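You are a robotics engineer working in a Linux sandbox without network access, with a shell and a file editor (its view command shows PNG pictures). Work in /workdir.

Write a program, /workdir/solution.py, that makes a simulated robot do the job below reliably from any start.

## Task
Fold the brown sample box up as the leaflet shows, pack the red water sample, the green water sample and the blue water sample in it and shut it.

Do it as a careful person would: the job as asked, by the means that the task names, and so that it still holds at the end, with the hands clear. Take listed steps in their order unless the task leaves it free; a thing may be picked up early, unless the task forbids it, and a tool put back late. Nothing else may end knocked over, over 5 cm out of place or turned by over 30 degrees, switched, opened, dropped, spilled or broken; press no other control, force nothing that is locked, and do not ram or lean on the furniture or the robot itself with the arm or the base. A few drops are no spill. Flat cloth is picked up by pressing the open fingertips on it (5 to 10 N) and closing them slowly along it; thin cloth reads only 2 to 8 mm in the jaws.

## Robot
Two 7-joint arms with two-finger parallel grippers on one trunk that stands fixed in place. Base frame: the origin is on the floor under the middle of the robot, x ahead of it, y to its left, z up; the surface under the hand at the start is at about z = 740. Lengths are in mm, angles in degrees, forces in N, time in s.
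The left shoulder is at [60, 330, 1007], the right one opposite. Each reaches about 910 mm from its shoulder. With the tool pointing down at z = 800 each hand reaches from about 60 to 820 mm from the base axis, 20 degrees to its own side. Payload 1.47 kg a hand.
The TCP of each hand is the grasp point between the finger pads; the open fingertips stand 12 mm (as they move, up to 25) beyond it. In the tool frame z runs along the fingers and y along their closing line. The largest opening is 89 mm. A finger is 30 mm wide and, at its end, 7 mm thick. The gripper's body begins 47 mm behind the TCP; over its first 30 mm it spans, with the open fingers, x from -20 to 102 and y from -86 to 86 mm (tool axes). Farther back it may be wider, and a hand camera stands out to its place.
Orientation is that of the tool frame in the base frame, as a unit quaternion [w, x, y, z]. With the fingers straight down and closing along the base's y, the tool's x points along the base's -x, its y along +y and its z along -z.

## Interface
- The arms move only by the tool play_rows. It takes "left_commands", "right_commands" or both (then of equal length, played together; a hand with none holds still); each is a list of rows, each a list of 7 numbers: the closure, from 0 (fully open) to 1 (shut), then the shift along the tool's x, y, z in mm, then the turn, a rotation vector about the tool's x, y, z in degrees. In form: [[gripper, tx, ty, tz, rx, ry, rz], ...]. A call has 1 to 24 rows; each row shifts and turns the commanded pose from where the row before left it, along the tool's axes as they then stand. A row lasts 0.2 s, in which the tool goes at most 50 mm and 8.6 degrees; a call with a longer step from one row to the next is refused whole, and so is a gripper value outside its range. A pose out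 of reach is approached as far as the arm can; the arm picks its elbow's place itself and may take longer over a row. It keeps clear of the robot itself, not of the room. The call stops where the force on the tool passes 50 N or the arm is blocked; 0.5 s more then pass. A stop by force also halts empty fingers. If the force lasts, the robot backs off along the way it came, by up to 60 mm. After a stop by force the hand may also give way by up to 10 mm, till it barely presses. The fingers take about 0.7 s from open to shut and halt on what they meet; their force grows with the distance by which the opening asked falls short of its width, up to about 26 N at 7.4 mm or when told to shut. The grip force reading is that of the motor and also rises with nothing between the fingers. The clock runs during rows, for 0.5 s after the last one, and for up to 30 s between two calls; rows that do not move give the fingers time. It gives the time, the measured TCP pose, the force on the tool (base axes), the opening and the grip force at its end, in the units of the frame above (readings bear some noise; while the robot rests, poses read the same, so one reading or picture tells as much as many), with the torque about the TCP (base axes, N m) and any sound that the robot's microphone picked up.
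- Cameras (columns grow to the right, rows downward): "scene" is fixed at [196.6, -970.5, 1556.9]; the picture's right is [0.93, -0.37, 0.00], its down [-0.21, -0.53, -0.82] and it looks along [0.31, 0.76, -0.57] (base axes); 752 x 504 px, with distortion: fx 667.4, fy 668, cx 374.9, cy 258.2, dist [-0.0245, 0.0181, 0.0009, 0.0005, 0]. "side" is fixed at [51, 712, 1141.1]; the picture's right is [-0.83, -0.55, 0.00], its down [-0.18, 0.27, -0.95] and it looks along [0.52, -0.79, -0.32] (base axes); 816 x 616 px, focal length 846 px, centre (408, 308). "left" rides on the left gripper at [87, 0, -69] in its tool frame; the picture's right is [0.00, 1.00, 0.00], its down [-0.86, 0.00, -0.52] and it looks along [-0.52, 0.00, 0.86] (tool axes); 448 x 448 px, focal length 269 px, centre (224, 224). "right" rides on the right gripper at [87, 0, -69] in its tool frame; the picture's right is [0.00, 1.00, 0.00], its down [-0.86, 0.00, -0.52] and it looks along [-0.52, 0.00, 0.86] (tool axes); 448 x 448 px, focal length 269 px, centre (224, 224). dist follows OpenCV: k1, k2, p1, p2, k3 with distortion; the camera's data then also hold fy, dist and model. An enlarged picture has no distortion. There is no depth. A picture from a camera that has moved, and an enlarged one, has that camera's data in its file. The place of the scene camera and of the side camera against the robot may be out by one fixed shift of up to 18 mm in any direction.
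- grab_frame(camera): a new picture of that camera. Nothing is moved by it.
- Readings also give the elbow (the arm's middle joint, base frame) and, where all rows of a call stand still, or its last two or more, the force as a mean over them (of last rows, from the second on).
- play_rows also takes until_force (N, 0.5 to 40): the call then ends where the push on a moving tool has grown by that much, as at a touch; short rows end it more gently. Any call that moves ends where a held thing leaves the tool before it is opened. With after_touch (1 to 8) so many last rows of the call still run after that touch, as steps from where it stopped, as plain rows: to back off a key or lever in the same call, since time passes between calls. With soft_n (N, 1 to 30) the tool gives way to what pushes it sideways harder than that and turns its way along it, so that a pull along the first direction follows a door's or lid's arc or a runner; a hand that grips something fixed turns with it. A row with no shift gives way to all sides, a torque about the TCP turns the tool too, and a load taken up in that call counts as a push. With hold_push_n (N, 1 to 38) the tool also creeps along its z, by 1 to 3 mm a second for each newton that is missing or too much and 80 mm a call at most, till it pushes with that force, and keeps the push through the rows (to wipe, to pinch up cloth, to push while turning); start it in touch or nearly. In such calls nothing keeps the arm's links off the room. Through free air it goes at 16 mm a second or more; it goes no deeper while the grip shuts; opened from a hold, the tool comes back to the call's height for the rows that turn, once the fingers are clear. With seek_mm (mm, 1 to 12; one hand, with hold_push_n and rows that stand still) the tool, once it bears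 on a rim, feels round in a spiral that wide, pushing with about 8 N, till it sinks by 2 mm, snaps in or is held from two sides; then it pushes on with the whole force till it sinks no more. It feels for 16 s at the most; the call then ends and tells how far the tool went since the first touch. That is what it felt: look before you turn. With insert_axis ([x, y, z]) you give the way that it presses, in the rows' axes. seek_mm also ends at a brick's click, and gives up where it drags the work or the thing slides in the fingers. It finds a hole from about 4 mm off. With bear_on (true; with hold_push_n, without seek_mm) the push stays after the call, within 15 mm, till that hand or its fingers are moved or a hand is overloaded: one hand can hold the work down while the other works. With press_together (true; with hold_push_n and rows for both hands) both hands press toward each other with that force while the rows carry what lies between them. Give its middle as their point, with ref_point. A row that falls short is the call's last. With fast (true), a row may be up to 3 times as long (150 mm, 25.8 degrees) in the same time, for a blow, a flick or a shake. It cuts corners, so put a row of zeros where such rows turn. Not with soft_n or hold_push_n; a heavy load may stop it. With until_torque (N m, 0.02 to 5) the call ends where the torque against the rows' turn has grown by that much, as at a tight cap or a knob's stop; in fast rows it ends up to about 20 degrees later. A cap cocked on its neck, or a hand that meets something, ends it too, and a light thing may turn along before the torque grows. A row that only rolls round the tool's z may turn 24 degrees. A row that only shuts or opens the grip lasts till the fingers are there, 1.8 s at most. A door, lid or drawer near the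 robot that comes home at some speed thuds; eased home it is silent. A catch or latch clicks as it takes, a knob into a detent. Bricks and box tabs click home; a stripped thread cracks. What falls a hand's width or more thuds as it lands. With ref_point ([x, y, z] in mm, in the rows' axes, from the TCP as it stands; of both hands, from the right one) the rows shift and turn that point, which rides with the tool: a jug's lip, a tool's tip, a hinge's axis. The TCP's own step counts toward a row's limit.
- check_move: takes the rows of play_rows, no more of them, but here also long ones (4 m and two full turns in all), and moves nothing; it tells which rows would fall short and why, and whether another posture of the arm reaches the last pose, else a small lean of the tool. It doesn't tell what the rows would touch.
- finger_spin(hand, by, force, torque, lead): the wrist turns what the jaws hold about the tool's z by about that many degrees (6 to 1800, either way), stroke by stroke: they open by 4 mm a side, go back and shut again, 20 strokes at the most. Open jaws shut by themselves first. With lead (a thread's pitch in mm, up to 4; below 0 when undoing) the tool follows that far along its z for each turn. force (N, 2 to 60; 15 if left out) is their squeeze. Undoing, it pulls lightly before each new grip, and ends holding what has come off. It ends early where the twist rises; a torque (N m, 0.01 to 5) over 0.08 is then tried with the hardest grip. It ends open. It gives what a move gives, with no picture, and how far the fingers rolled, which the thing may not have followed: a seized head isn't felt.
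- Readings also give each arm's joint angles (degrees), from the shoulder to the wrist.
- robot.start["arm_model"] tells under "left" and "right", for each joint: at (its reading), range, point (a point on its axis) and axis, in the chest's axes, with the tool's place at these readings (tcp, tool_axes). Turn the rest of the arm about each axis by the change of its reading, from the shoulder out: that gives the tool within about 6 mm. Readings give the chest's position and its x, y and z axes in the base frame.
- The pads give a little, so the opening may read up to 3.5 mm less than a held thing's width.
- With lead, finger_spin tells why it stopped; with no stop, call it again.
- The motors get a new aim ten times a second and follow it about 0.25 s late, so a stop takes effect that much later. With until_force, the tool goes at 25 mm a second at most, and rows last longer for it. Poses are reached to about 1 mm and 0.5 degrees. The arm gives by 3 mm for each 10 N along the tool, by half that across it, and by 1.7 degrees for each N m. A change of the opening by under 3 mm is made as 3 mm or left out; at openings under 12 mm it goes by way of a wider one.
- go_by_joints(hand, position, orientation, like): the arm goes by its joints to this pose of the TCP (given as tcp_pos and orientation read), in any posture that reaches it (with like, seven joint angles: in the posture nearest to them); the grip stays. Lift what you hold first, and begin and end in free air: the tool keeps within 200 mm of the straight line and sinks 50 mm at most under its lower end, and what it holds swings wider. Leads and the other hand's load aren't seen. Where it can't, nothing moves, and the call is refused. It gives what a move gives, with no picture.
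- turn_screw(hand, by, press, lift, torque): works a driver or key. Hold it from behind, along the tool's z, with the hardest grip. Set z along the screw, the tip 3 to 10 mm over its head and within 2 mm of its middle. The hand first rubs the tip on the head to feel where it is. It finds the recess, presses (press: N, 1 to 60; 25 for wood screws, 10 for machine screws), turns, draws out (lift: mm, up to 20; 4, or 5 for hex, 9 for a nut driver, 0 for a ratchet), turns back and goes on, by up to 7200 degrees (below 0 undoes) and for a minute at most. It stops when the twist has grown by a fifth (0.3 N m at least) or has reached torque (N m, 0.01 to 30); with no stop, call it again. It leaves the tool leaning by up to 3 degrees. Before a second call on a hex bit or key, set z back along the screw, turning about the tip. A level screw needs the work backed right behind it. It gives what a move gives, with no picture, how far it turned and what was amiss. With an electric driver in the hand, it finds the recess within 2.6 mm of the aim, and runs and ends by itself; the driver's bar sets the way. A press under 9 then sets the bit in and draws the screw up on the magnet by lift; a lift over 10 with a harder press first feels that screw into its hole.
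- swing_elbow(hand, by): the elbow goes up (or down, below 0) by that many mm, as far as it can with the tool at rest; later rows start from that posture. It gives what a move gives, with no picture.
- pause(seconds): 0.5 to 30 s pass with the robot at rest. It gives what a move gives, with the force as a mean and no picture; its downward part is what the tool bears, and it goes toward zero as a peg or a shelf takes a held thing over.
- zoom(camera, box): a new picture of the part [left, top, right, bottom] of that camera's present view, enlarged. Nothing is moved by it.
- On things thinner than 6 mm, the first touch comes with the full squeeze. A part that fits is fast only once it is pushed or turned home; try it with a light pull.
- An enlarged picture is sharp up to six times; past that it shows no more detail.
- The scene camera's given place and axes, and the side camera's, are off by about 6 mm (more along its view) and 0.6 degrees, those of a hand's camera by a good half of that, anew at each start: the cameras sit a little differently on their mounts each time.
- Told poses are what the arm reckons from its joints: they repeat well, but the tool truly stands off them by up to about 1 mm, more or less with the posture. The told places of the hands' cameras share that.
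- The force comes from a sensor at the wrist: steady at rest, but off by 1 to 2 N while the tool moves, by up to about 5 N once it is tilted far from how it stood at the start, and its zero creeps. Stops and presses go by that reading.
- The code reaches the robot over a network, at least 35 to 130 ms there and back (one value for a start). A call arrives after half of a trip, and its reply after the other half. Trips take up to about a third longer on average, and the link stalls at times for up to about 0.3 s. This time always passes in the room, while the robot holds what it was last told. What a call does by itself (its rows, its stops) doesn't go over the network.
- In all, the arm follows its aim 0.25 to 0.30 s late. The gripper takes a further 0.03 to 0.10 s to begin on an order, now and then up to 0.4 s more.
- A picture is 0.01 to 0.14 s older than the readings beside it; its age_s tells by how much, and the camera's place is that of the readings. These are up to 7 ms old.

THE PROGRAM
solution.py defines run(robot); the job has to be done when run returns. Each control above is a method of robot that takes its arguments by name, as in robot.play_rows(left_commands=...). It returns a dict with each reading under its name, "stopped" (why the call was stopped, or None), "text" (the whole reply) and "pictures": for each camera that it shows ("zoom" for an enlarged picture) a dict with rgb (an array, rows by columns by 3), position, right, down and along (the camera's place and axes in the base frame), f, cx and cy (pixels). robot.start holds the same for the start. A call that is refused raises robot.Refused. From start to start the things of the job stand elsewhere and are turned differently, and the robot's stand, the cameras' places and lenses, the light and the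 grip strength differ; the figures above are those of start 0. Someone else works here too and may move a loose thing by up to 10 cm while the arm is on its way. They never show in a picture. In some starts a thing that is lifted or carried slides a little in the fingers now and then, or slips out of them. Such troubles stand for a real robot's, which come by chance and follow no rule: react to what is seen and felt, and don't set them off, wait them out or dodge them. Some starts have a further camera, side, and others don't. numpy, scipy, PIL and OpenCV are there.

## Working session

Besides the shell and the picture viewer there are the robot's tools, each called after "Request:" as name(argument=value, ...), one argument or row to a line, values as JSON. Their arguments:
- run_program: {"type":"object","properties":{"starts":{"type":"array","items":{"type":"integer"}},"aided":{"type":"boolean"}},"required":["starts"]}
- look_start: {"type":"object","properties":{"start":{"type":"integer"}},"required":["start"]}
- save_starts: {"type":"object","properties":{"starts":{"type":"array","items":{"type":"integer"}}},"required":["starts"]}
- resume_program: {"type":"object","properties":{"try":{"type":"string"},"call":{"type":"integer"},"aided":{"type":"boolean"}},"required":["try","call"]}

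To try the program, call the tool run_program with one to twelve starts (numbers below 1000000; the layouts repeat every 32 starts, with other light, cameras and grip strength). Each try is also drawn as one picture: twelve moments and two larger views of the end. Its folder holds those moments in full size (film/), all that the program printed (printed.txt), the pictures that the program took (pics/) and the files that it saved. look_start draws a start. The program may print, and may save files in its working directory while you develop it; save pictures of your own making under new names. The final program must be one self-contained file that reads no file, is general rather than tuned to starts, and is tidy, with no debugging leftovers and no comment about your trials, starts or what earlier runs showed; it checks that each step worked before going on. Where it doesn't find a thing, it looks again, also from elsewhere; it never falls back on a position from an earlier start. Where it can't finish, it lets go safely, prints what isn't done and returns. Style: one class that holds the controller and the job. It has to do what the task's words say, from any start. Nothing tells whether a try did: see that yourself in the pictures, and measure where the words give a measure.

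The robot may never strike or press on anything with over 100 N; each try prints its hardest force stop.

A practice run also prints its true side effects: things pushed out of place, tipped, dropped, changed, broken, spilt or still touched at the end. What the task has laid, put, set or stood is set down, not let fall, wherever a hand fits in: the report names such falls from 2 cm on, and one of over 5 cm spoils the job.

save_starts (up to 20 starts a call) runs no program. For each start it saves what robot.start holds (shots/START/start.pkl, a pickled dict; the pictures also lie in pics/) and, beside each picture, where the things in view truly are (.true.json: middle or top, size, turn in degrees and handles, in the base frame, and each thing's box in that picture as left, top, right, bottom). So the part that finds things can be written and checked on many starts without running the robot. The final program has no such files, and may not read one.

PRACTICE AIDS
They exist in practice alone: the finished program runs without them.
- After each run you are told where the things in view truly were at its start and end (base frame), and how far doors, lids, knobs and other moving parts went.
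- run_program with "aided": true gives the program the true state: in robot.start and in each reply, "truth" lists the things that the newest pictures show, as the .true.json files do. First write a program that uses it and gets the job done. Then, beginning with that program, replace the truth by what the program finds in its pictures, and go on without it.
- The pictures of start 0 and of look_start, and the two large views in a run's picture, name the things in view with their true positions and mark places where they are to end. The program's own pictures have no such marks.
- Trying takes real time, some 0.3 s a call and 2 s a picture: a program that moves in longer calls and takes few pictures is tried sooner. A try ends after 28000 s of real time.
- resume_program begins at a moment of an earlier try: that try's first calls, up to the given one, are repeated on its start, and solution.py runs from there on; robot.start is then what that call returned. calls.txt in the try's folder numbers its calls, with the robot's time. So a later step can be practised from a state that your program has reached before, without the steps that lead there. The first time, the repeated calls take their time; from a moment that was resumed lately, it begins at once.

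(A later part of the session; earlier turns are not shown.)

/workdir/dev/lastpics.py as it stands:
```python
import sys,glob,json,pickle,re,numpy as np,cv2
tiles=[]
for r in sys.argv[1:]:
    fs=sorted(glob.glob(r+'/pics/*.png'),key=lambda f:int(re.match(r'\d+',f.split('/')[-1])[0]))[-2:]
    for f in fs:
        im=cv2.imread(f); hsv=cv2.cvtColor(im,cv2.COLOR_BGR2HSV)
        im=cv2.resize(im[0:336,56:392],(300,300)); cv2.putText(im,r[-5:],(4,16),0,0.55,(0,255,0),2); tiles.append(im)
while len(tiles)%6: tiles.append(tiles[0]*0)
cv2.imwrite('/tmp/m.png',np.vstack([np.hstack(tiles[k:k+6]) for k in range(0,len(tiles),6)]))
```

Request:
run_program(
  starts=[5138,5139,5140,5141,5142,5144,5145,5146,5147,5151],
  aided=false,
)

```text
start 5138: the program ran to its end; ended at 818 s after 437 calls; force stops 0; side effects: none; picture: runs/076_start5138/film.png
truly, at the start (base frame, mm): brown sample box middle [518.0, 33.0, 741.0], turned -120.0 degrees; red water sample middle [424.0, -94.0, 754.0], turned 17.0 degrees; brown sample box inside top [519.0, 33.0, 743.0], turned -120.0 degrees; green water sample middle [508.0, -194.0, 754.0], turned 1.0 degrees; blue water sample middle [645.0, 224.0, 754.0], turned -80.0 degrees; brown sample box left front ear middle [490.0, 168.0, 741.0], turned to -0.0 degrees (shut 90.0, open 0.0); brown sample box inner wall middle [398.0, 102.0, 741.0], turned to -0.0 degrees (shut 90.0, open 0.0); brown sample box wall top middle [419.0, 90.0, 741.0], turned to -0.0 degrees (shut 90.0, open 0.0); brown sample box front wall middle [441.0, 77.0, 741.0], turned to -0.0 degrees (shut 90.0, open 0.0); brown sample box left side middle [569.0, 123.0, 741.0], turned to 0.0 degrees (shut 90.0, open 0.0); brown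 sample box right front ear middle [388.0, -11.0, 741.0], turned to -0.0 degrees (shut 90.0, open 0.0); brown sample box right side middle [466.0, -56.0, 741.0], turned to 0.0 degrees (shut 90.0, open 0.0); brown sample box right back ear middle [542.0, -100.0, 741.0], turned to 0.0 degrees (shut 90.0, open 0.0); brown sample box left back ear middle [645.0, 79.0, 741.0], turned to 0.0 degrees (shut 90.0, open 0.0); brown sample box back wall middle [594.0, -11.0, 741.0], turned to -0.0 degrees (shut 90.0, open 0.0); brown sample box right lid wing middle [622.0, -134.0, 741.0], turned to 0.0 degrees (shut 90.0, open 0.0)
truly, at the end (base frame, mm): brown sample box middle [411.0, -31.0, 741.0], turned -120.0 degrees; red water sample middle [438.0, 6.0, 757.0], turned -29.0 degrees; brown sample box inside top [413.0, -32.0, 743.0], turned -120.0 degrees; green water sample middle [415.0, -33.0, 757.0], turned -30.0 degrees; blue water sample middle [391.0, -73.0, 757.0], turned 150.0 degrees; brown sample box right side middle [370.0, -101.0, 763.0], turned to 91.0 degrees (shut 90.0, open 0.0); brown sample box right lid wing middle [377.0, -100.0, 766.0], turned to 89.8 degrees (shut 90.0, open 0.0); brown sample box right back ear middle [437.0, -112.0, 762.0], turned to 89.4 degrees (shut 90.0, open 0.0); brown sample box right front ear middle [329.0, -46.0, 762.0], turned to 89.6 degrees (shut 90.0, open 0.0); brown sample box left front ear middle [384.0, 48.0, 763.0], turned to 89.6 degrees (shut 90.0, open 0.0)
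truly, parts that move: brown sample box left front ear turns from 90 (shut) to 0 (open) degrees: -0 at the start, -48 to 160 on the way, 89.6 at the end; brown sample box inner wall turns from 90 (shut) to 0 (open) degrees: -0 at the start, -0 to 146.2 on the way, 96.3 at the end; brown sample box wall top turns from 90 (shut) to 0 (open) degrees: -0 at the start, -0 to 85 on the way, 82.7 at the end; brown sample box front wall turns from 90 (shut) to 0 (open) degrees: -0 at the start, -0.1 to 91.4 on the way, 89.4 at the end; brown sample box left side turns from 90 (shut) to 0 (open) degrees: 0 at the start, 0 to 151.5 on the way, 90.5 at the end; brown sample box right front ear turns from 90 (shut) to 0 (open) degrees: -0 at the start, -60.3 to 163.2 on the way, 89.6 at the end; brown sample box right side turns from 90 (shut) to 0 (open) degrees: 0 at the start, 0 to 154.9 on the way, 91 at the end; brown sample box right back ear turns from 90 (shut) to 0 (open) degrees: 0 at the start, -60.2 to 159.5 on the way, 89.4 at the end
The box is folded, packed and shut.

start 5139: the program ran to its end; ended at 728 s after 418 calls; force stops 0; side effects: none; picture: runs/076_start5139/film.png
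truly, at the start (base frame, mm): brown sample box middle [518.0, -35.0, 741.0], turned -157.0 degrees; red water sample middle [333.0, -132.0, 754.0], turned 128.0 degrees; brown sample box inside top [518.0, -37.0, 743.0], turned -157.0 degrees; green water sample middle [437.0, -193.0, 754.0], turned 153.0 degrees; blue water sample middle [724.0, 107.0, 754.0], turned 19.0 degrees; brown sample box inner wall middle [464.0, 91.0, 741.0], turned to 0.0 degrees (shut 90.0, open 0.0); brown sample box wall top middle [473.0, 69.0, 741.0], turned to -0.0 degrees (shut 90.0, open 0.0); brown sample box front wall middle [483.0, 46.0, 741.0], turned to -0.0 degrees (shut 90.0, open 0.0); brown sample box right front ear middle [387.0, 7.0, 741.0], turned to -0.0 degrees (shut 90.0, open 0.0); brown sample box left front ear middle [577.0, 88.0, 741.0], turned to -0.0 degrees (shut 90.0, open 0.0); brown sample box right back ear middle [457.0, -156.0, 741.0], turned to 0.0 degrees (shut 90.0, open 0.0); brown sample box right lid wing middle [500.0, -232.0, 741.0], turned to 0.0 degrees (shut 90.0, open 0.0); brown sample box right side middle [423.0, -76.0, 741.0], turned to 0.0 degrees (shut 90.0, open 0.0); brown sample box left side middle [612.0, 5.0, 741.0], turned to 0.0 degrees (shut 90.0, open 0.0); brown sample box back wall middle [552.0, -116.0, 741.0], turned to -0.0 degrees (shut 90.0, open 0.0); brown sample box lid middle [585.0, -193.0, 741.0], turned to -0.0 degrees (shut 90.0, open 0.0)
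truly, at the end (base frame, mm): brown sample box middle [489.0, 3.0, 741.0], turned -180.0 degrees; red water sample middle [536.0, 1.0, 757.0], turned -89.0 degrees; brown sample box inside top [489.0, 1.0, 743.0], turned -180.0 degrees; green water sample middle [489.0, 1.0, 757.0], turned -90.0 degrees; blue water sample middle [444.0, 1.0, 757.0], turned -90.0 degrees; brown sample box right front ear middle [434.0, 66.0, 763.0], turned to 89.5 degrees (shut 90.0, open 0.0); brown sample box right back ear middle [432.0, -61.0, 763.0], turned to 89.4 degrees (shut 90.0, open 0.0); brown sample box wall top middle [488.0, 66.0, 784.0], turned to 91.3 degrees (shut 90.0, open 0.0)
truly, parts that move: brown sample box inner wall turns from 90 (shut) to 0 (open) degrees: 0 at the start, 0 to 149.2 on the way, 87.9 at the end; brown sample box wall top turns from 90 (shut) to 0 (open) degrees: -0 at the start, -0 to 95.1 on the way, 91.3 at the end; brown sample box front wall turns from 90 (shut) to 0 (open) degrees: -0 at the start, -0.2 to 91.4 on the way, 89.3 at the end; brown sample box right front ear turns from 90 (shut) to 0 (open) degrees: -0 at the start, -53.2 to 161.2 on the way, 89.5 at the end; brown sample box left front ear turns from 90 (shut) to 0 (open) degrees: -0 at the start, -27.2 to 164.2 on the way, 89.5 at the end; brown sample box right back ear turns from 90 (shut) to 0 (open) degrees: 0 at the start, -53.1 to 159.9 on the way, 89.4 at the end; brown sample box right lid wing turns from 90 (shut) to 0 (open) degrees: 0 at the start, 0 to 157.7 on the way, 93 at the end; brown sample box right side turns from 90 (shut) to 0 (open) degrees: 0 at the start, 0 to 152.8 on the way, 90.2 at the end
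The box is folded, packed and shut.

start 5140: the program ran to its end; ended at 756 s after 415 calls; force stops 0; side effects: none; picture: runs/076_start5140/film.png
truly, at the start (base frame, mm): brown sample box middle [551.0, -201.0, 741.0], turned 47.0 degrees; red water sample middle [307.0, -109.0, 755.0], turned 62.0 degrees; brown sample box inside top [549.0, -199.0, 743.0], turned 47.0 degrees; green water sample middle [408.0, -286.0, 754.0], turned -34.0 degrees; blue water sample middle [751.0, -49.0, 754.0], turned 56.0 degrees; brown sample box left front ear middle [546.0, -337.0, 741.0], turned to 0.0 degrees (shut 90.0, open 0.0); brown sample box right lid wing middle [487.0, -14.0, 742.0], turned to 0.0 degrees (shut 90.0, open 0.0); brown sample box left side middle [480.0, -276.0, 741.0], turned to 0.0 degrees (shut 90.0, open 0.0); brown sample box lid middle [426.0, -83.0, 742.0], turned to -0.0 degrees (shut 90.0, open 0.0); brown sample box lid flap middle [368.0, -30.0, 741.0], turned to 0.0 degrees (shut 90.0, open 0.0); brown sample box right back ear middle [557.0, -66.0, 741.0], turned to 0.0 degrees (shut 90.0, open 0.0); brown sample box back wall middle [486.0, -140.0, 742.0], turned to 0.0 degrees (shut 90.0, open 0.0); brown sample box left back ear middle [416.0, -216.0, 742.0], turned to 0.0 degrees (shut 90.0, open 0.0); brown sample box front wall middle [615.0, -261.0, 741.0], turned to 0.0 degrees (shut 90.0, open 0.0); brown sample box wall top middle [633.0, -278.0, 741.0], turned to 0.0 degrees (shut 90.0, open 0.0); brown sample box left lid wing middle [360.0, -149.0, 742.0], turned to 0.0 degrees (shut 90.0, open 0.0)
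truly, at the end (base frame, mm): brown sample box middle [492.0, -225.0, 741.0], turned 1.0 degrees; red water sample middle [448.0, -223.0, 757.0], turned 91.0 degrees; brown sample box inside top [492.0, -224.0, 743.0], turned 1.0 degrees; green water sample middle [490.0, -224.0, 757.0], turned 93.0 degrees; blue water sample middle [539.0, -223.0, 757.0], turned 91.0 degrees; brown sample box left front ear middle [439.0, -290.0, 763.0], turned to 89.6 degrees (shut 90.0, open 0.0); brown sample box wall top middle [493.0, -289.0, 784.0], turned to 91.0 degrees (shut 90.0, open 0.0); brown sample box left side middle [411.0, -226.0, 763.0], turned to 90.6 degrees (shut 90.0, open 0.0); brown sample box left lid wing middle [415.0, -221.0, 765.0], turned to 90.4 degrees (shut 90.0, open 0.0); brown sample box front wall middle [493.0, -292.0, 763.0], turned to 89.3 degrees (shut 90.0, open 0.0); brown sample box inner wall middle [493.0, -285.0, 763.0], turned to 88.1 degrees (shut 90.0, open 0.0); brown sample box lid flap middle [493.0, -281.0, 762.0], turned to 84.0 degrees (shut 90.0, open 0.0); brown sample box lid middle [492.0, -218.0, 782.0], turned to 95.4 degrees (shut 90.0, open 0.0); brown sample box right front ear middle [548.0, -288.0, 763.0], turned to 89.5 degrees (shut 90.0, open 0.0); brown sample box left back ear middle [435.0, -163.0, 763.0], turned to 89.4 degrees (shut 90.0, open 0.0); brown sample box back wall middle [492.0, -158.0, 763.0], turned to 87.2 degrees (shut 90.0, open 0.0)
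truly, parts that move: brown sample box left front ear turns from 90 (shut) to 0 (open) degrees: 0 at the start, -57 to 164.3 on the way, 89.6 at the end; brown sample box right lid wing turns from 90 (shut) to 0 (open) degrees: 0 at the start, 0 to 158.5 on the way, 93.6 at the end; brown sample box left side turns from 90 (shut) to 0 (open) degrees: 0 at the start, 0 to 153.9 on the way, 90.6 at the end; brown sample box lid turns from 90 (shut) to 0 (open) degrees: -0 at the start, -0.4 to 95.5 on the way, 95.4 at the end; brown sample box lid flap turns from 90 (shut) to 0 (open) degrees: 0 at the start, -0.1 to 111.1 on the way, 84 at the end; brown sample box right back ear turns from 90 (shut) to 0 (open) degrees: 0 at the start, -27.9 to 156.7 on the way, 89.3 at the end; brown sample box back wall turns from 90 (shut) to 0 (open) degrees: 0 at the start, -1.1 to 90.6 on the way, 87.2 at the end; brown sample box left back ear turns from 90 (shut) to 0 (open) degrees: 0 at the start, -56.9 to 156.4 on the way, 89.4 at the end
The box is folded, packed and shut.

start 5141: the program ran to its end; ended at 776 s after 436 calls; force stops 0; side effects: none; picture: runs/076_start5141/film.png
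truly, at the start (base frame, mm): brown sample box middle [555.0, 60.0, 741.0], turned -119.0 degrees; red water sample middle [351.0, -13.0, 754.0], turned -111.0 degrees; brown sample box inside top [557.0, 59.0, 743.0], turned -119.0 degrees; green water sample middle [589.0, -156.0, 754.0], turned -164.0 degrees; blue water sample middle [773.0, 200.0, 754.0], turned 8.0 degrees; brown sample box right side middle [506.0, -31.0, 741.0], turned to 0.0 degrees (shut 90.0, open 0.0); brown sample box right front ear middle [427.0, 13.0, 741.0], turned to -0.0 degrees (shut 90.0, open 0.0); brown sample box right back ear middle [583.0, -72.0, 741.0], turned to 0.0 degrees (shut 90.0, open 0.0); brown sample box left front ear middle [525.0, 193.0, 741.0], turned to -0.0 degrees (shut 90.0, open 0.0); brown sample box inner wall middle [435.0, 126.0, 741.0], turned to -0.0 degrees (shut 90.0, open 0.0); brown sample box wall top middle [456.0, 114.0, 741.0], turned to -0.0 degrees (shut 90.0, open 0.0); brown sample box right lid wing middle [664.0, -105.0, 741.0], turned to 0.0 degrees (shut 90.0, open 0.0); brown sample box front wall middle [478.0, 102.0, 741.0], turned to -0.0 degrees (shut 90.0, open 0.0); brown sample box back wall middle [633.0, 18.0, 741.0], turned to -0.0 degrees (shut 90.0, open 0.0); brown sample box left side middle [605.0, 150.0, 741.0], turned to 0.0 degrees (shut 90.0, open 0.0); brown sample box lid middle [706.0, -22.0, 741.0], turned to -0.0 degrees (shut 90.0, open 0.0)
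truly, at the end (base frame, mm): brown sample box middle [552.0, 68.0, 741.0], turned 151.0 degrees; red water sample middle [590.0, 42.0, 757.0], turned 60.0 degrees; brown sample box inside top [551.0, 66.0, 743.0], turned 151.0 degrees; green water sample middle [553.0, 62.0, 757.0], turned -118.0 degrees; blue water sample middle [509.0, 87.0, 757.0], turned -119.0 degrees; brown sample box right front ear middle [535.0, 149.0, 763.0], turned to 89.6 degrees (shut 90.0, open 0.0); brown sample box right side middle [481.0, 107.0, 763.0], turned to 90.9 degrees (shut 90.0, open 0.0); brown sample box right lid wing middle [483.0, 100.0, 765.0], turned to 93.4 degrees (shut 90.0, open 0.0)
truly, parts that move: brown sample box right side turns from 90 (shut) to 0 (open) degrees: 0 at the start, 0 to 154.2 on the way, 90.9 at the end; brown sample box right front ear turns from 90 (shut) to 0 (open) degrees: -0 at the start, -57.9 to 164.2 on the way, 89.6 at the end; brown sample box right back ear turns from 90 (shut) to 0 (open) degrees: 0 at the start, -57.9 to 158.9 on the way, 89.4 at the end; brown sample box left front ear turns from 90 (shut) to 0 (open) degrees: -0 at the start, -48.6 to 162.9 on the way, 89.6 at the end; brown sample box inner wall turns from 90 (shut) to 0 (open) degrees: -0 at the start, -0 to 147.5 on the way, 91.9 at the end; brown sample box wall top turns from 90 (shut) to 0 (open) degrees: -0 at the start, -0 to 90.3 on the way, 87.4 at the end; brown sample box right lid wing turns from 90 (shut) to 0 (open) degrees: 0 at the start, 0 to 158.8 on the way, 93.4 at the end; brown sample box front wall turns from 90 (shut) to 0 (open) degrees: -0 at the start, -0.2 to 90.9 on the way, 89.3 at the end
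The box is folded, packed and shut.

start 5142: the program ran to its end; ended at 846 s after 465 calls; force stops 0; side effects: none; picture: runs/076_start5142/film.png
truly, at the start (base frame, mm): brown sample box middle [468.0, -4.0, 741.0], turned -128.0 degrees; red water sample middle [376.0, -162.0, 754.0], turned 142.0 degrees; brown sample box inside top [469.0, -5.0, 743.0], turned -128.0 degrees; green water sample middle [557.0, -276.0, 754.0], turned 45.0 degrees; blue water sample middle [634.0, 118.0, 754.0], turned -119.0 degrees; brown sample box right lid wing middle [548.0, -184.0, 741.0], turned to 0.0 degrees (shut 90.0, open 0.0); brown sample box right back ear middle [474.0, -139.0, 741.0], turned to 0.0 degrees (shut 90.0, open 0.0); brown sample box left front ear middle [459.0, 133.0, 741.0], turned to -0.0 degrees (shut 90.0, open 0.0); brown sample box left side middle [531.0, 78.0, 741.0], turned to 0.0 degrees (shut 90.0, open 0.0); brown sample box right side middle [405.0, -85.0, 741.0], turned to 0.0 degrees (shut 90.0, open 0.0); brown sample box front wall middle [398.0, 50.0, 741.0], turned to -0.0 degrees (shut 90.0, open 0.0); brown sample box wall top middle [378.0, 65.0, 741.0], turned to -0.0 degrees (shut 90.0, open 0.0); brown sample box inner wall middle [359.0, 80.0, 741.0], turned to -0.0 degrees (shut 90.0, open 0.0); brown sample box left back ear middle [600.0, 24.0, 741.0], turned to 0.0 degrees (shut 90.0, open 0.0); brown sample box lid middle [603.0, -109.0, 741.0], turned to -0.0 degrees (shut 90.0, open 0.0); brown sample box back wall middle [538.0, -58.0, 741.0], turned to -0.0 degrees (shut 90.0, open 0.0)
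truly, at the end (base frame, mm): brown sample box middle [538.0, 32.0, 741.0], turned 150.0 degrees; red water sample middle [579.0, 8.0, 757.0], turned -118.0 degrees; brown sample box inside top [537.0, 30.0, 743.0], turned 150.0 degrees; green water sample middle [537.0, 27.0, 757.0], turned -119.0 degrees; blue water sample middle [497.0, 51.0, 757.0], turned -120.0 degrees; brown sample box right front ear middle [523.0, 113.0, 762.0], turned to 89.6 degrees (shut 90.0, open 0.0); brown sample box right side middle [468.0, 72.0, 763.0], turned to 91.2 degrees (shut 90.0, open 0.0)
truly, parts that move: brown sample box right lid wing turns from 90 (shut) to 0 (open) degrees: 0 at the start, 0 to 159.3 on the way, 94 at the end; brown sample box right back ear turns from 90 (shut) to 0 (open) degrees: 0 at the start, -68.3 to 157.4 on the way, 89.4 at the end; brown sample box left front ear turns from 90 (shut) to 0 (open) degrees: -0 at the start, -46.3 to 161.8 on the way, 89.6 at the end; brown sample box left side turns from 90 (shut) to 0 (open) degrees: 0 at the start, 0 to 151 on the way, 90.7 at the end; brown sample box right side turns from 90 (shut) to 0 (open) degrees: 0 at the start, 0 to 157.4 on the way, 91.2 at the end; brown sample box front wall turns from 90 (shut) to 0 (open) degrees: -0 at the start, -0.2 to 91.2 on the way, 89.3 at the end; brown sample box wall top turns from 90 (shut) to 0 (open) degrees: -0 at the start, -0 to 93.7 on the way, 91.4 at the end; brown sample box inner wall turns from 90 (shut) to 0 (open) degrees: -0 at the start, -0 to 148.7 on the way, 88 at the end
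The box is folded, packed and shut.

start 5144: the program ran to its end; ended at 851 s after 445 calls; force stops 0; side effects: none; picture: runs/076_start5144/film.png
truly, at the start (base frame, mm): brown sample box middle [513.0, -16.0, 741.0], turned -146.0 degrees; red water sample middle [335.0, -54.0, 754.0], turned -150.0 degrees; brown sample box inside top [514.0, -18.0, 743.0], turned -146.0 degrees; green water sample middle [458.0, -191.0, 754.0], turned -45.0 degrees; blue water sample middle [795.0, 46.0, 754.0], turned -43.0 degrees; brown sample box lid flap middle [654.0, -223.0, 741.0], turned to 0.0 degrees (shut 90.0, open 0.0); brown sample box right lid wing middle [534.0, -212.0, 741.0], turned to 0.0 degrees (shut 90.0, open 0.0); brown sample box lid middle [609.0, -158.0, 741.0], turned to -0.0 degrees (shut 90.0, open 0.0); brown sample box right back ear middle [477.0, -146.0, 741.0], turned to 0.0 degrees (shut 90.0, open 0.0); brown sample box back wall middle [563.0, -89.0, 741.0], turned to -0.0 degrees (shut 90.0, open 0.0); brown sample box left lid wing middle [688.0, -108.0, 741.0], turned to 0.0 degrees (shut 90.0, open 0.0); brown sample box inner wall middle [436.0, 98.0, 741.0], turned to 0.0 degrees (shut 90.0, open 0.0); brown sample box wall top middle [449.0, 77.0, 741.0], turned to -0.0 degrees (shut 90.0, open 0.0); brown sample box front wall middle [463.0, 57.0, 741.0], turned to -0.0 degrees (shut 90.0, open 0.0); brown sample box left front ear middle [547.0, 116.0, 741.0], turned to -0.0 degrees (shut 90.0, open 0.0); brown sample box left back ear middle [647.0, -31.0, 741.0], turned to 0.0 degrees (shut 90.0, open 0.0)
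truly, at the end (base frame, mm): brown sample box middle [582.0, 102.0, 741.0], turned 149.0 degrees; red water sample middle [620.0, 76.0, 757.0], turned -121.0 degrees; brown sample box inside top [582.0, 101.0, 743.0], turned 149.0 degrees; green water sample middle [581.0, 102.0, 757.0], turned -122.0 degrees; blue water sample middle [540.0, 121.0, 757.0], turned -120.0 degrees; brown sample box right side middle [512.0, 144.0, 763.0], turned to 90.6 degrees (shut 90.0, open 0.0); brown sample box right lid wing middle [514.0, 137.0, 766.0], turned to 89.6 degrees (shut 90.0, open 0.0); brown sample box right front ear middle [568.0, 184.0, 763.0], turned to 89.6 degrees (shut 90.0, open 0.0)
truly, parts that move: brown sample box lid flap turns from 90 (shut) to 0 (open) degrees: 0 at the start, -0.1 to 106.1 on the way, 84.6 at the end; brown sample box right lid wing turns from 90 (shut) to 0 (open) degrees: 0 at the start, 0 to 158 on the way, 89.6 at the end; brown sample box lid turns from 90 (shut) to 0 (open) degrees: -0 at the start, -0.3 to 94.9 on the way, 94.9 at the end; brown sample box right back ear turns from 90 (shut) to 0 (open) degrees: 0 at the start, -52.5 to 161.1 on the way, 89.4 at the end; brown sample box back wall turns from 90 (shut) to 0 (open) degrees: -0 at the start, -0.6 to 90.6 on the way, 87.2 at the end; brown sample box left lid wing turns from 90 (shut) to 0 (open) degrees: 0 at the start, 0 to 161.1 on the way, 94.9 at the end; brown sample box inner wall turns from 90 (shut) to 0 (open) degrees: 0 at the start, 0 to 145.7 on the way, 93.6 at the end; brown sample box wall top turns from 90 (shut) to 0 (open) degrees: -0 at the start, -0 to 87.9 on the way, 85.4 at the end
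The box is folded, packed and shut.

start 5145: the program ran to its end; ended at 813 s after 444 calls; force stops 0; side effects: none; picture: runs/076_start5145/film.png
truly, at the start (base frame, mm): brown sample box middle [545.0, -18.0, 741.0], turned -104.0 degrees; red water sample middle [283.0, -87.0, 754.0], turned -60.0 degrees; brown sample box inside top [547.0, -18.0, 743.0], turned -104.0 degrees; green water sample middle [395.0, -178.0, 754.0], turned 11.0 degrees; blue water sample middle [540.0, 177.0, 754.0], turned 36.0 degrees; brown sample box right front ear middle [432.0, -96.0, 741.0], turned to -0.0 degrees (shut 90.0, open 0.0); brown sample box left front ear middle [483.0, 104.0, 741.0], turned to -0.0 degrees (shut 90.0, open 0.0); brown sample box right side middle [520.0, -118.0, 741.0], turned to 0.0 degrees (shut 90.0, open 0.0); brown sample box inner wall middle [412.0, 16.0, 741.0], turned to 0.0 degrees (shut 90.0, open 0.0); brown sample box wall top middle [435.0, 10.0, 741.0], turned to -0.0 degrees (shut 90.0, open 0.0); brown sample box left side middle [570.0, 82.0, 741.0], turned to 0.0 degrees (shut 90.0, open 0.0); brown sample box front wall middle [460.0, 4.0, 741.0], turned to -0.0 degrees (shut 90.0, open 0.0); brown sample box right back ear middle [605.0, -139.0, 741.0], turned to 0.0 degrees (shut 90.0, open 0.0); brown sample box back wall middle [631.0, -40.0, 741.0], turned to -0.0 degrees (shut 90.0, open 0.0); brown sample box left back ear middle [655.0, 60.0, 741.0], turned to 0.0 degrees (shut 90.0, open 0.0); brown sample box right lid wing middle [691.0, -151.0, 741.0], turned to 0.0 degrees (shut 90.0, open 0.0)
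truly, at the end (base frame, mm): brown sample box middle [475.0, 2.0, 741.0], turned -179.0 degrees; red water sample middle [523.0, 0.0, 757.0], turned -88.0 degrees; brown sample box inside top [475.0, 1.0, 743.0], turned -179.0 degrees; green water sample middle [476.0, 1.0, 757.0], turned -90.0 degrees; blue water sample middle [430.0, -4.0, 757.0], turned -90.0 degrees; brown sample box right front ear middle [420.0, 65.0, 763.0], turned to 89.6 degrees (shut 90.0, open 0.0); brown sample box right back ear middle [419.0, -62.0, 763.0], turned to 89.4 degrees (shut 90.0, open 0.0); brown sample box wall top middle [474.0, 66.0, 784.0], turned to 91.7 degrees (shut 90.0, open 0.0)
truly, parts that move: brown sample box right front ear turns from 90 (shut) to 0 (open) degrees: -0 at the start, -59.1 to 162.1 on the way, 89.6 at the end; brown sample box left front ear turns from 90 (shut) to 0 (open) degrees: -0 at the start, -52.9 to 162.6 on the way, 89.6 at the end; brown sample box right side turns from 90 (shut) to 0 (open) degrees: 0 at the start, 0 to 154.5 on the way, 90.8 at the end; brown sample box inner wall turns from 90 (shut) to 0 (open) degrees: 0 at the start, 0 to 148.3 on the way, 87.3 at the end; brown sample box wall top turns from 90 (shut) to 0 (open) degrees: -0 at the start, -0 to 95.1 on the way, 91.7 at the end; brown sample box left side turns from 90 (shut) to 0 (open) degrees: 0 at the start, 0 to 152.8 on the way, 90.8 at the end; brown sample box front wall turns from 90 (shut) to 0 (open) degrees: -0 at the start, -0.2 to 91.4 on the way, 89.3 at the end; brown sample box right back ear turns from 90 (shut) to 0 (open) degrees: 0 at the start, -59.1 to 158 on the way, 89.4 at the end
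The box is folded, packed and shut.

start 5146: the program ran to its end; ended at 852 s after 462 calls; force stops 0; side effects: none; picture: runs/076_start5146/film.png
truly, at the start (base frame, mm): brown sample box middle [543.0, 70.0, 741.0], turned -145.0 degrees; red water sample middle [409.0, -44.0, 754.0], turned 84.0 degrees; brown sample box inside top [544.0, 69.0, 743.0], turned -145.0 degrees; green water sample middle [506.0, -153.0, 754.0], turned 127.0 degrees; blue water sample middle [832.0, 134.0, 754.0], turned 27.0 degrees; brown sample box right lid wing middle [565.0, -126.0, 741.0], turned to 0.0 degrees (shut 90.0, open 0.0); brown sample box right back ear middle [508.0, -61.0, 741.0], turned to 0.0 degrees (shut 90.0, open 0.0); brown sample box lid middle [640.0, -71.0, 741.0], turned to -0.0 degrees (shut 90.0, open 0.0); brown sample box lid flap middle [685.0, -136.0, 741.0], turned to 0.0 degrees (shut 90.0, open 0.0); brown sample box back wall middle [593.0, -3.0, 741.0], turned to -0.0 degrees (shut 90.0, open 0.0); brown sample box right side middle [458.0, 11.0, 741.0], turned to 0.0 degrees (shut 90.0, open 0.0); brown sample box left lid wing middle [718.0, -21.0, 741.0], turned to 0.0 degrees (shut 90.0, open 0.0); brown sample box inner wall middle [465.0, 183.0, 741.0], turned to -0.0 degrees (shut 90.0, open 0.0); brown sample box wall top middle [479.0, 163.0, 741.0], turned to -0.0 degrees (shut 90.0, open 0.0); brown sample box left back ear middle [677.0, 56.0, 741.0], turned to 0.0 degrees (shut 90.0, open 0.0); brown sample box front wall middle [493.0, 143.0, 741.0], turned to -0.0 degrees (shut 90.0, open 0.0)
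truly, at the end (base frame, mm): brown sample box middle [592.0, 95.0, 741.0], turned 180.0 degrees; red water sample middle [638.0, 89.0, 757.0], turned -91.0 degrees; brown sample box inside top [592.0, 93.0, 743.0], turned 180.0 degrees; green water sample middle [594.0, 92.0, 757.0], turned -91.0 degrees; blue water sample middle [548.0, 91.0, 757.0], turned -90.0 degrees; brown sample box right front ear middle [538.0, 159.0, 763.0], turned to 89.6 degrees (shut 90.0, open 0.0); brown sample box wall top middle [593.0, 159.0, 785.0], turned to 85.8 degrees (shut 90.0, open 0.0); brown sample box right side middle [511.0, 96.0, 763.0], turned to 90.4 degrees (shut 90.0, open 0.0)
truly, parts that move: brown sample box right lid wing turns from 90 (shut) to 0 (open) degrees: 0 at the start, 0 to 157.2 on the way, 90.2 at the end; brown sample box right back ear turns from 90 (shut) to 0 (open) degrees: 0 at the start, -51.3 to 158.3 on the way, 89.4 at the end; brown sample box lid turns from 90 (shut) to 0 (open) degrees: -0 at the start, -0.4 to 94.7 on the way, 94.7 at the end; brown sample box lid flap turns from 90 (shut) to 0 (open) degrees: 0 at the start, 0 to 107.9 on the way, 84.8 at the end; brown sample box back wall turns from 90 (shut) to 0 (open) degrees: -0 at the start, -1.4 to 90.6 on the way, 87.2 at the end; brown sample box right side turns from 90 (shut) to 0 (open) degrees: 0 at the start, 0 to 152.3 on the way, 90.4 at the end; brown sample box left lid wing turns from 90 (shut) to 0 (open) degrees: 0 at the start, 0 to 160.9 on the way, 94.8 at the end; brown sample box inner wall turns from 90 (shut) to 0 (open) degrees: -0 at the start, -0 to 145.4 on the way, 93.3 at the end
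The box is folded, packed and shut.

start 5147: the program ran to its end; ended at 855 s after 478 calls; force stops 0; side effects: none; picture: runs/076_start5147/film.png
truly, at the start (base frame, mm): brown sample box middle [533.0, -74.0, 741.0], turned -128.0 degrees; red water sample middle [299.0, -120.0, 754.0], turned -62.0 degrees; brown sample box inside top [534.0, -75.0, 743.0], turned -128.0 degrees; green water sample middle [446.0, -248.0, 754.0], turned 153.0 degrees; blue water sample middle [672.0, 90.0, 754.0], turned 94.0 degrees; brown sample box right back ear middle [539.0, -209.0, 741.0], turned to 0.0 degrees (shut 90.0, open 0.0); brown sample box right side middle [470.0, -156.0, 741.0], turned to 0.0 degrees (shut 90.0, open 0.0); brown sample box left front ear middle [524.0, 63.0, 741.0], turned to -0.0 degrees (shut 90.0, open 0.0); brown sample box inner wall middle [423.0, 10.0, 741.0], turned to 0.0 degrees (shut 90.0, open 0.0); brown sample box wall top middle [443.0, -5.0, 741.0], turned to -0.0 degrees (shut 90.0, open 0.0); brown sample box front wall middle [463.0, -20.0, 741.0], turned to -0.0 degrees (shut 90.0, open 0.0); brown sample box right lid wing middle [614.0, -254.0, 741.0], turned to 0.0 degrees (shut 90.0, open 0.0); brown sample box right front ear middle [398.0, -101.0, 741.0], turned to -0.0 degrees (shut 90.0, open 0.0); brown sample box left side middle [595.0, 8.0, 741.0], turned to 0.0 degrees (shut 90.0, open 0.0); brown sample box back wall middle [602.0, -128.0, 741.0], turned to -0.0 degrees (shut 90.0, open 0.0); brown sample box lid middle [668.0, -178.0, 741.0], turned to -0.0 degrees (shut 90.0, open 0.0)
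truly, at the end (base frame, mm): brown sample box middle [492.0, 6.0, 741.0], turned 180.0 degrees; red water sample middle [540.0, 3.0, 757.0], turned -88.0 degrees; brown sample box inside top [492.0, 4.0, 743.0], turned 180.0 degrees; green water sample middle [497.0, 0.0, 757.0], turned -88.0 degrees; blue water sample middle [448.0, 0.0, 757.0], turned -90.0 degrees; brown sample box right front ear middle [438.0, 70.0, 763.0], turned to 89.6 degrees (shut 90.0, open 0.0); brown sample box wall top middle [492.0, 70.0, 785.0], turned to 83.7 degrees (shut 90.0, open 0.0)
truly, parts that move: brown sample box right back ear turns from 90 (shut) to 0 (open) degrees: 0 at the start, -61.4 to 159.2 on the way, 89.4 at the end; brown sample box right side turns from 90 (shut) to 0 (open) degrees: 0 at the start, 0 to 155.3 on the way, 90.4 at the end; brown sample box left front ear turns from 90 (shut) to 0 (open) degrees: -0 at the start, -27.9 to 163.8 on the way, 89.5 at the end; brown sample box inner wall turns from 90 (shut) to 0 (open) degrees: 0 at the start, 0 to 145.5 on the way, 95.3 at the end; brown sample box wall top turns from 90 (shut) to 0 (open) degrees: -0 at the start, -0.7 to 86.2 on the way, 83.7 at the end; brown sample box front wall turns from 90 (shut) to 0 (open) degrees: -0 at the start, -0.2 to 90.9 on the way, 89.3 at the end; brown sample box right lid wing turns from 90 (shut) to 0 (open) degrees: 0 at the start, 0 to 159.4 on the way, 94.1 at the end; brown sample box right front ear turns from 90 (shut) to 0 (open) degrees: -0 at the start, -61.4 to 162.3 on the way, 89.6 at the end
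While trying to fold the wall top: the inner wall binds.
The box is folded, packed and shut.

start 5151: the program ran to its end; ended at 821 s after 457 calls; force stops 0; side effects: none; picture: runs/076_start5151/film.png
truly, at the start (base frame, mm): brown sample box middle [575.0, -32.0, 742.0], turned -96.0 degrees; red water sample middle [492.0, -198.0, 754.0], turned 152.0 degrees; brown sample box inside top [577.0, -32.0, 743.0], turned -96.0 degrees; green water sample middle [751.0, -186.0, 755.0], turned 102.0 degrees; blue water sample middle [534.0, 187.0, 754.0], turned -35.0 degrees; brown sample box left front ear middle [497.0, 80.0, 741.0], turned to 0.0 degrees (shut 90.0, open 0.0); brown sample box left side middle [587.0, 70.0, 742.0], turned to 0.0 degrees (shut 90.0, open 0.0); brown sample box right front ear middle [474.0, -124.0, 742.0], turned to -0.0 degrees (shut 90.0, open 0.0); brown sample box wall top middle [463.0, -19.0, 742.0], turned to 0.0 degrees (shut 90.0, open 0.0); brown sample box inner wall middle [438.0, -17.0, 742.0], turned to 0.0 degrees (shut 90.0, open 0.0); brown sample box front wall middle [487.0, -22.0, 742.0], turned to -0.0 degrees (shut 90.0, open 0.0); brown sample box left back ear middle [674.0, 60.0, 742.0], turned to 0.0 degrees (shut 90.0, open 0.0); brown sample box right side middle [564.0, -135.0, 742.0], turned to -0.0 degrees (shut 90.0, open 0.0); brown sample box back wall middle [663.0, -42.0, 742.0], turned to -0.0 degrees (shut 90.0, open 0.0); brown sample box right back ear middle [651.0, -144.0, 742.0], turned to 0.0 degrees (shut 90.0, open 0.0); brown sample box left lid wing middle [758.0, 41.0, 742.0], turned to 0.0 degrees (shut 90.0, open 0.0)
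truly, at the end (base frame, mm): brown sample box middle [627.0, 61.0, 741.0], turned 150.0 degrees; red water sample middle [666.0, 35.0, 757.0], turned -119.0 degrees; brown sample box inside top [627.0, 60.0, 743.0], turned 150.0 degrees; green water sample middle [630.0, 60.0, 757.0], turned -118.0 degrees; blue water sample middle [586.0, 77.0, 757.0], turned 60.0 degrees
truly, parts that move: brown sample box left front ear turns from 90 (shut) to 0 (open) degrees: 0 at the start, -49 to 163.4 on the way, 89.6 at the end; brown sample box left side turns from 90 (shut) to 0 (open) degrees: 0 at the start, 0 to 151.7 on the way, 90.9 at the end; brown sample box right front ear turns from 90 (shut) to 0 (open) degrees: -0 at the start, -64.4 to 163 on the way, 89.6 at the end; brown sample box wall top turns from 90 (shut) to 0 (open) degrees: 0 at the start, 0 to 88.8 on the way, 86 at the end; brown sample box inner wall turns from 90 (shut) to 0 (open) degrees: 0 at the start, 0 to 146.2 on the way, 93.1 at the end; brown sample box front wall turns from 90 (shut) to 0 (open) degrees: -0 at the start, -0.2 to 90.8 on the way, 89.3 at the end; brown sample box left back ear turns from 90 (shut) to 0 (open) degrees: 0 at the start, -49 to 157.6 on the way, 89.4 at the end; brown sample box right side turns from 90 (shut) to 0 (open) degrees: -0 at the start, -0 to 156.2 on the way, 90.9 at the end
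The box is folded, packed and shut.
```

```bash
cd /workdir; python3 dev/lastpics.py runs/076_*; cat runs/076_*/printed.txt | sort | uniq -c
```

```text
     10 The box is folded, packed and shut.
      1 While trying to fold the wall top: the inner wall binds.
```

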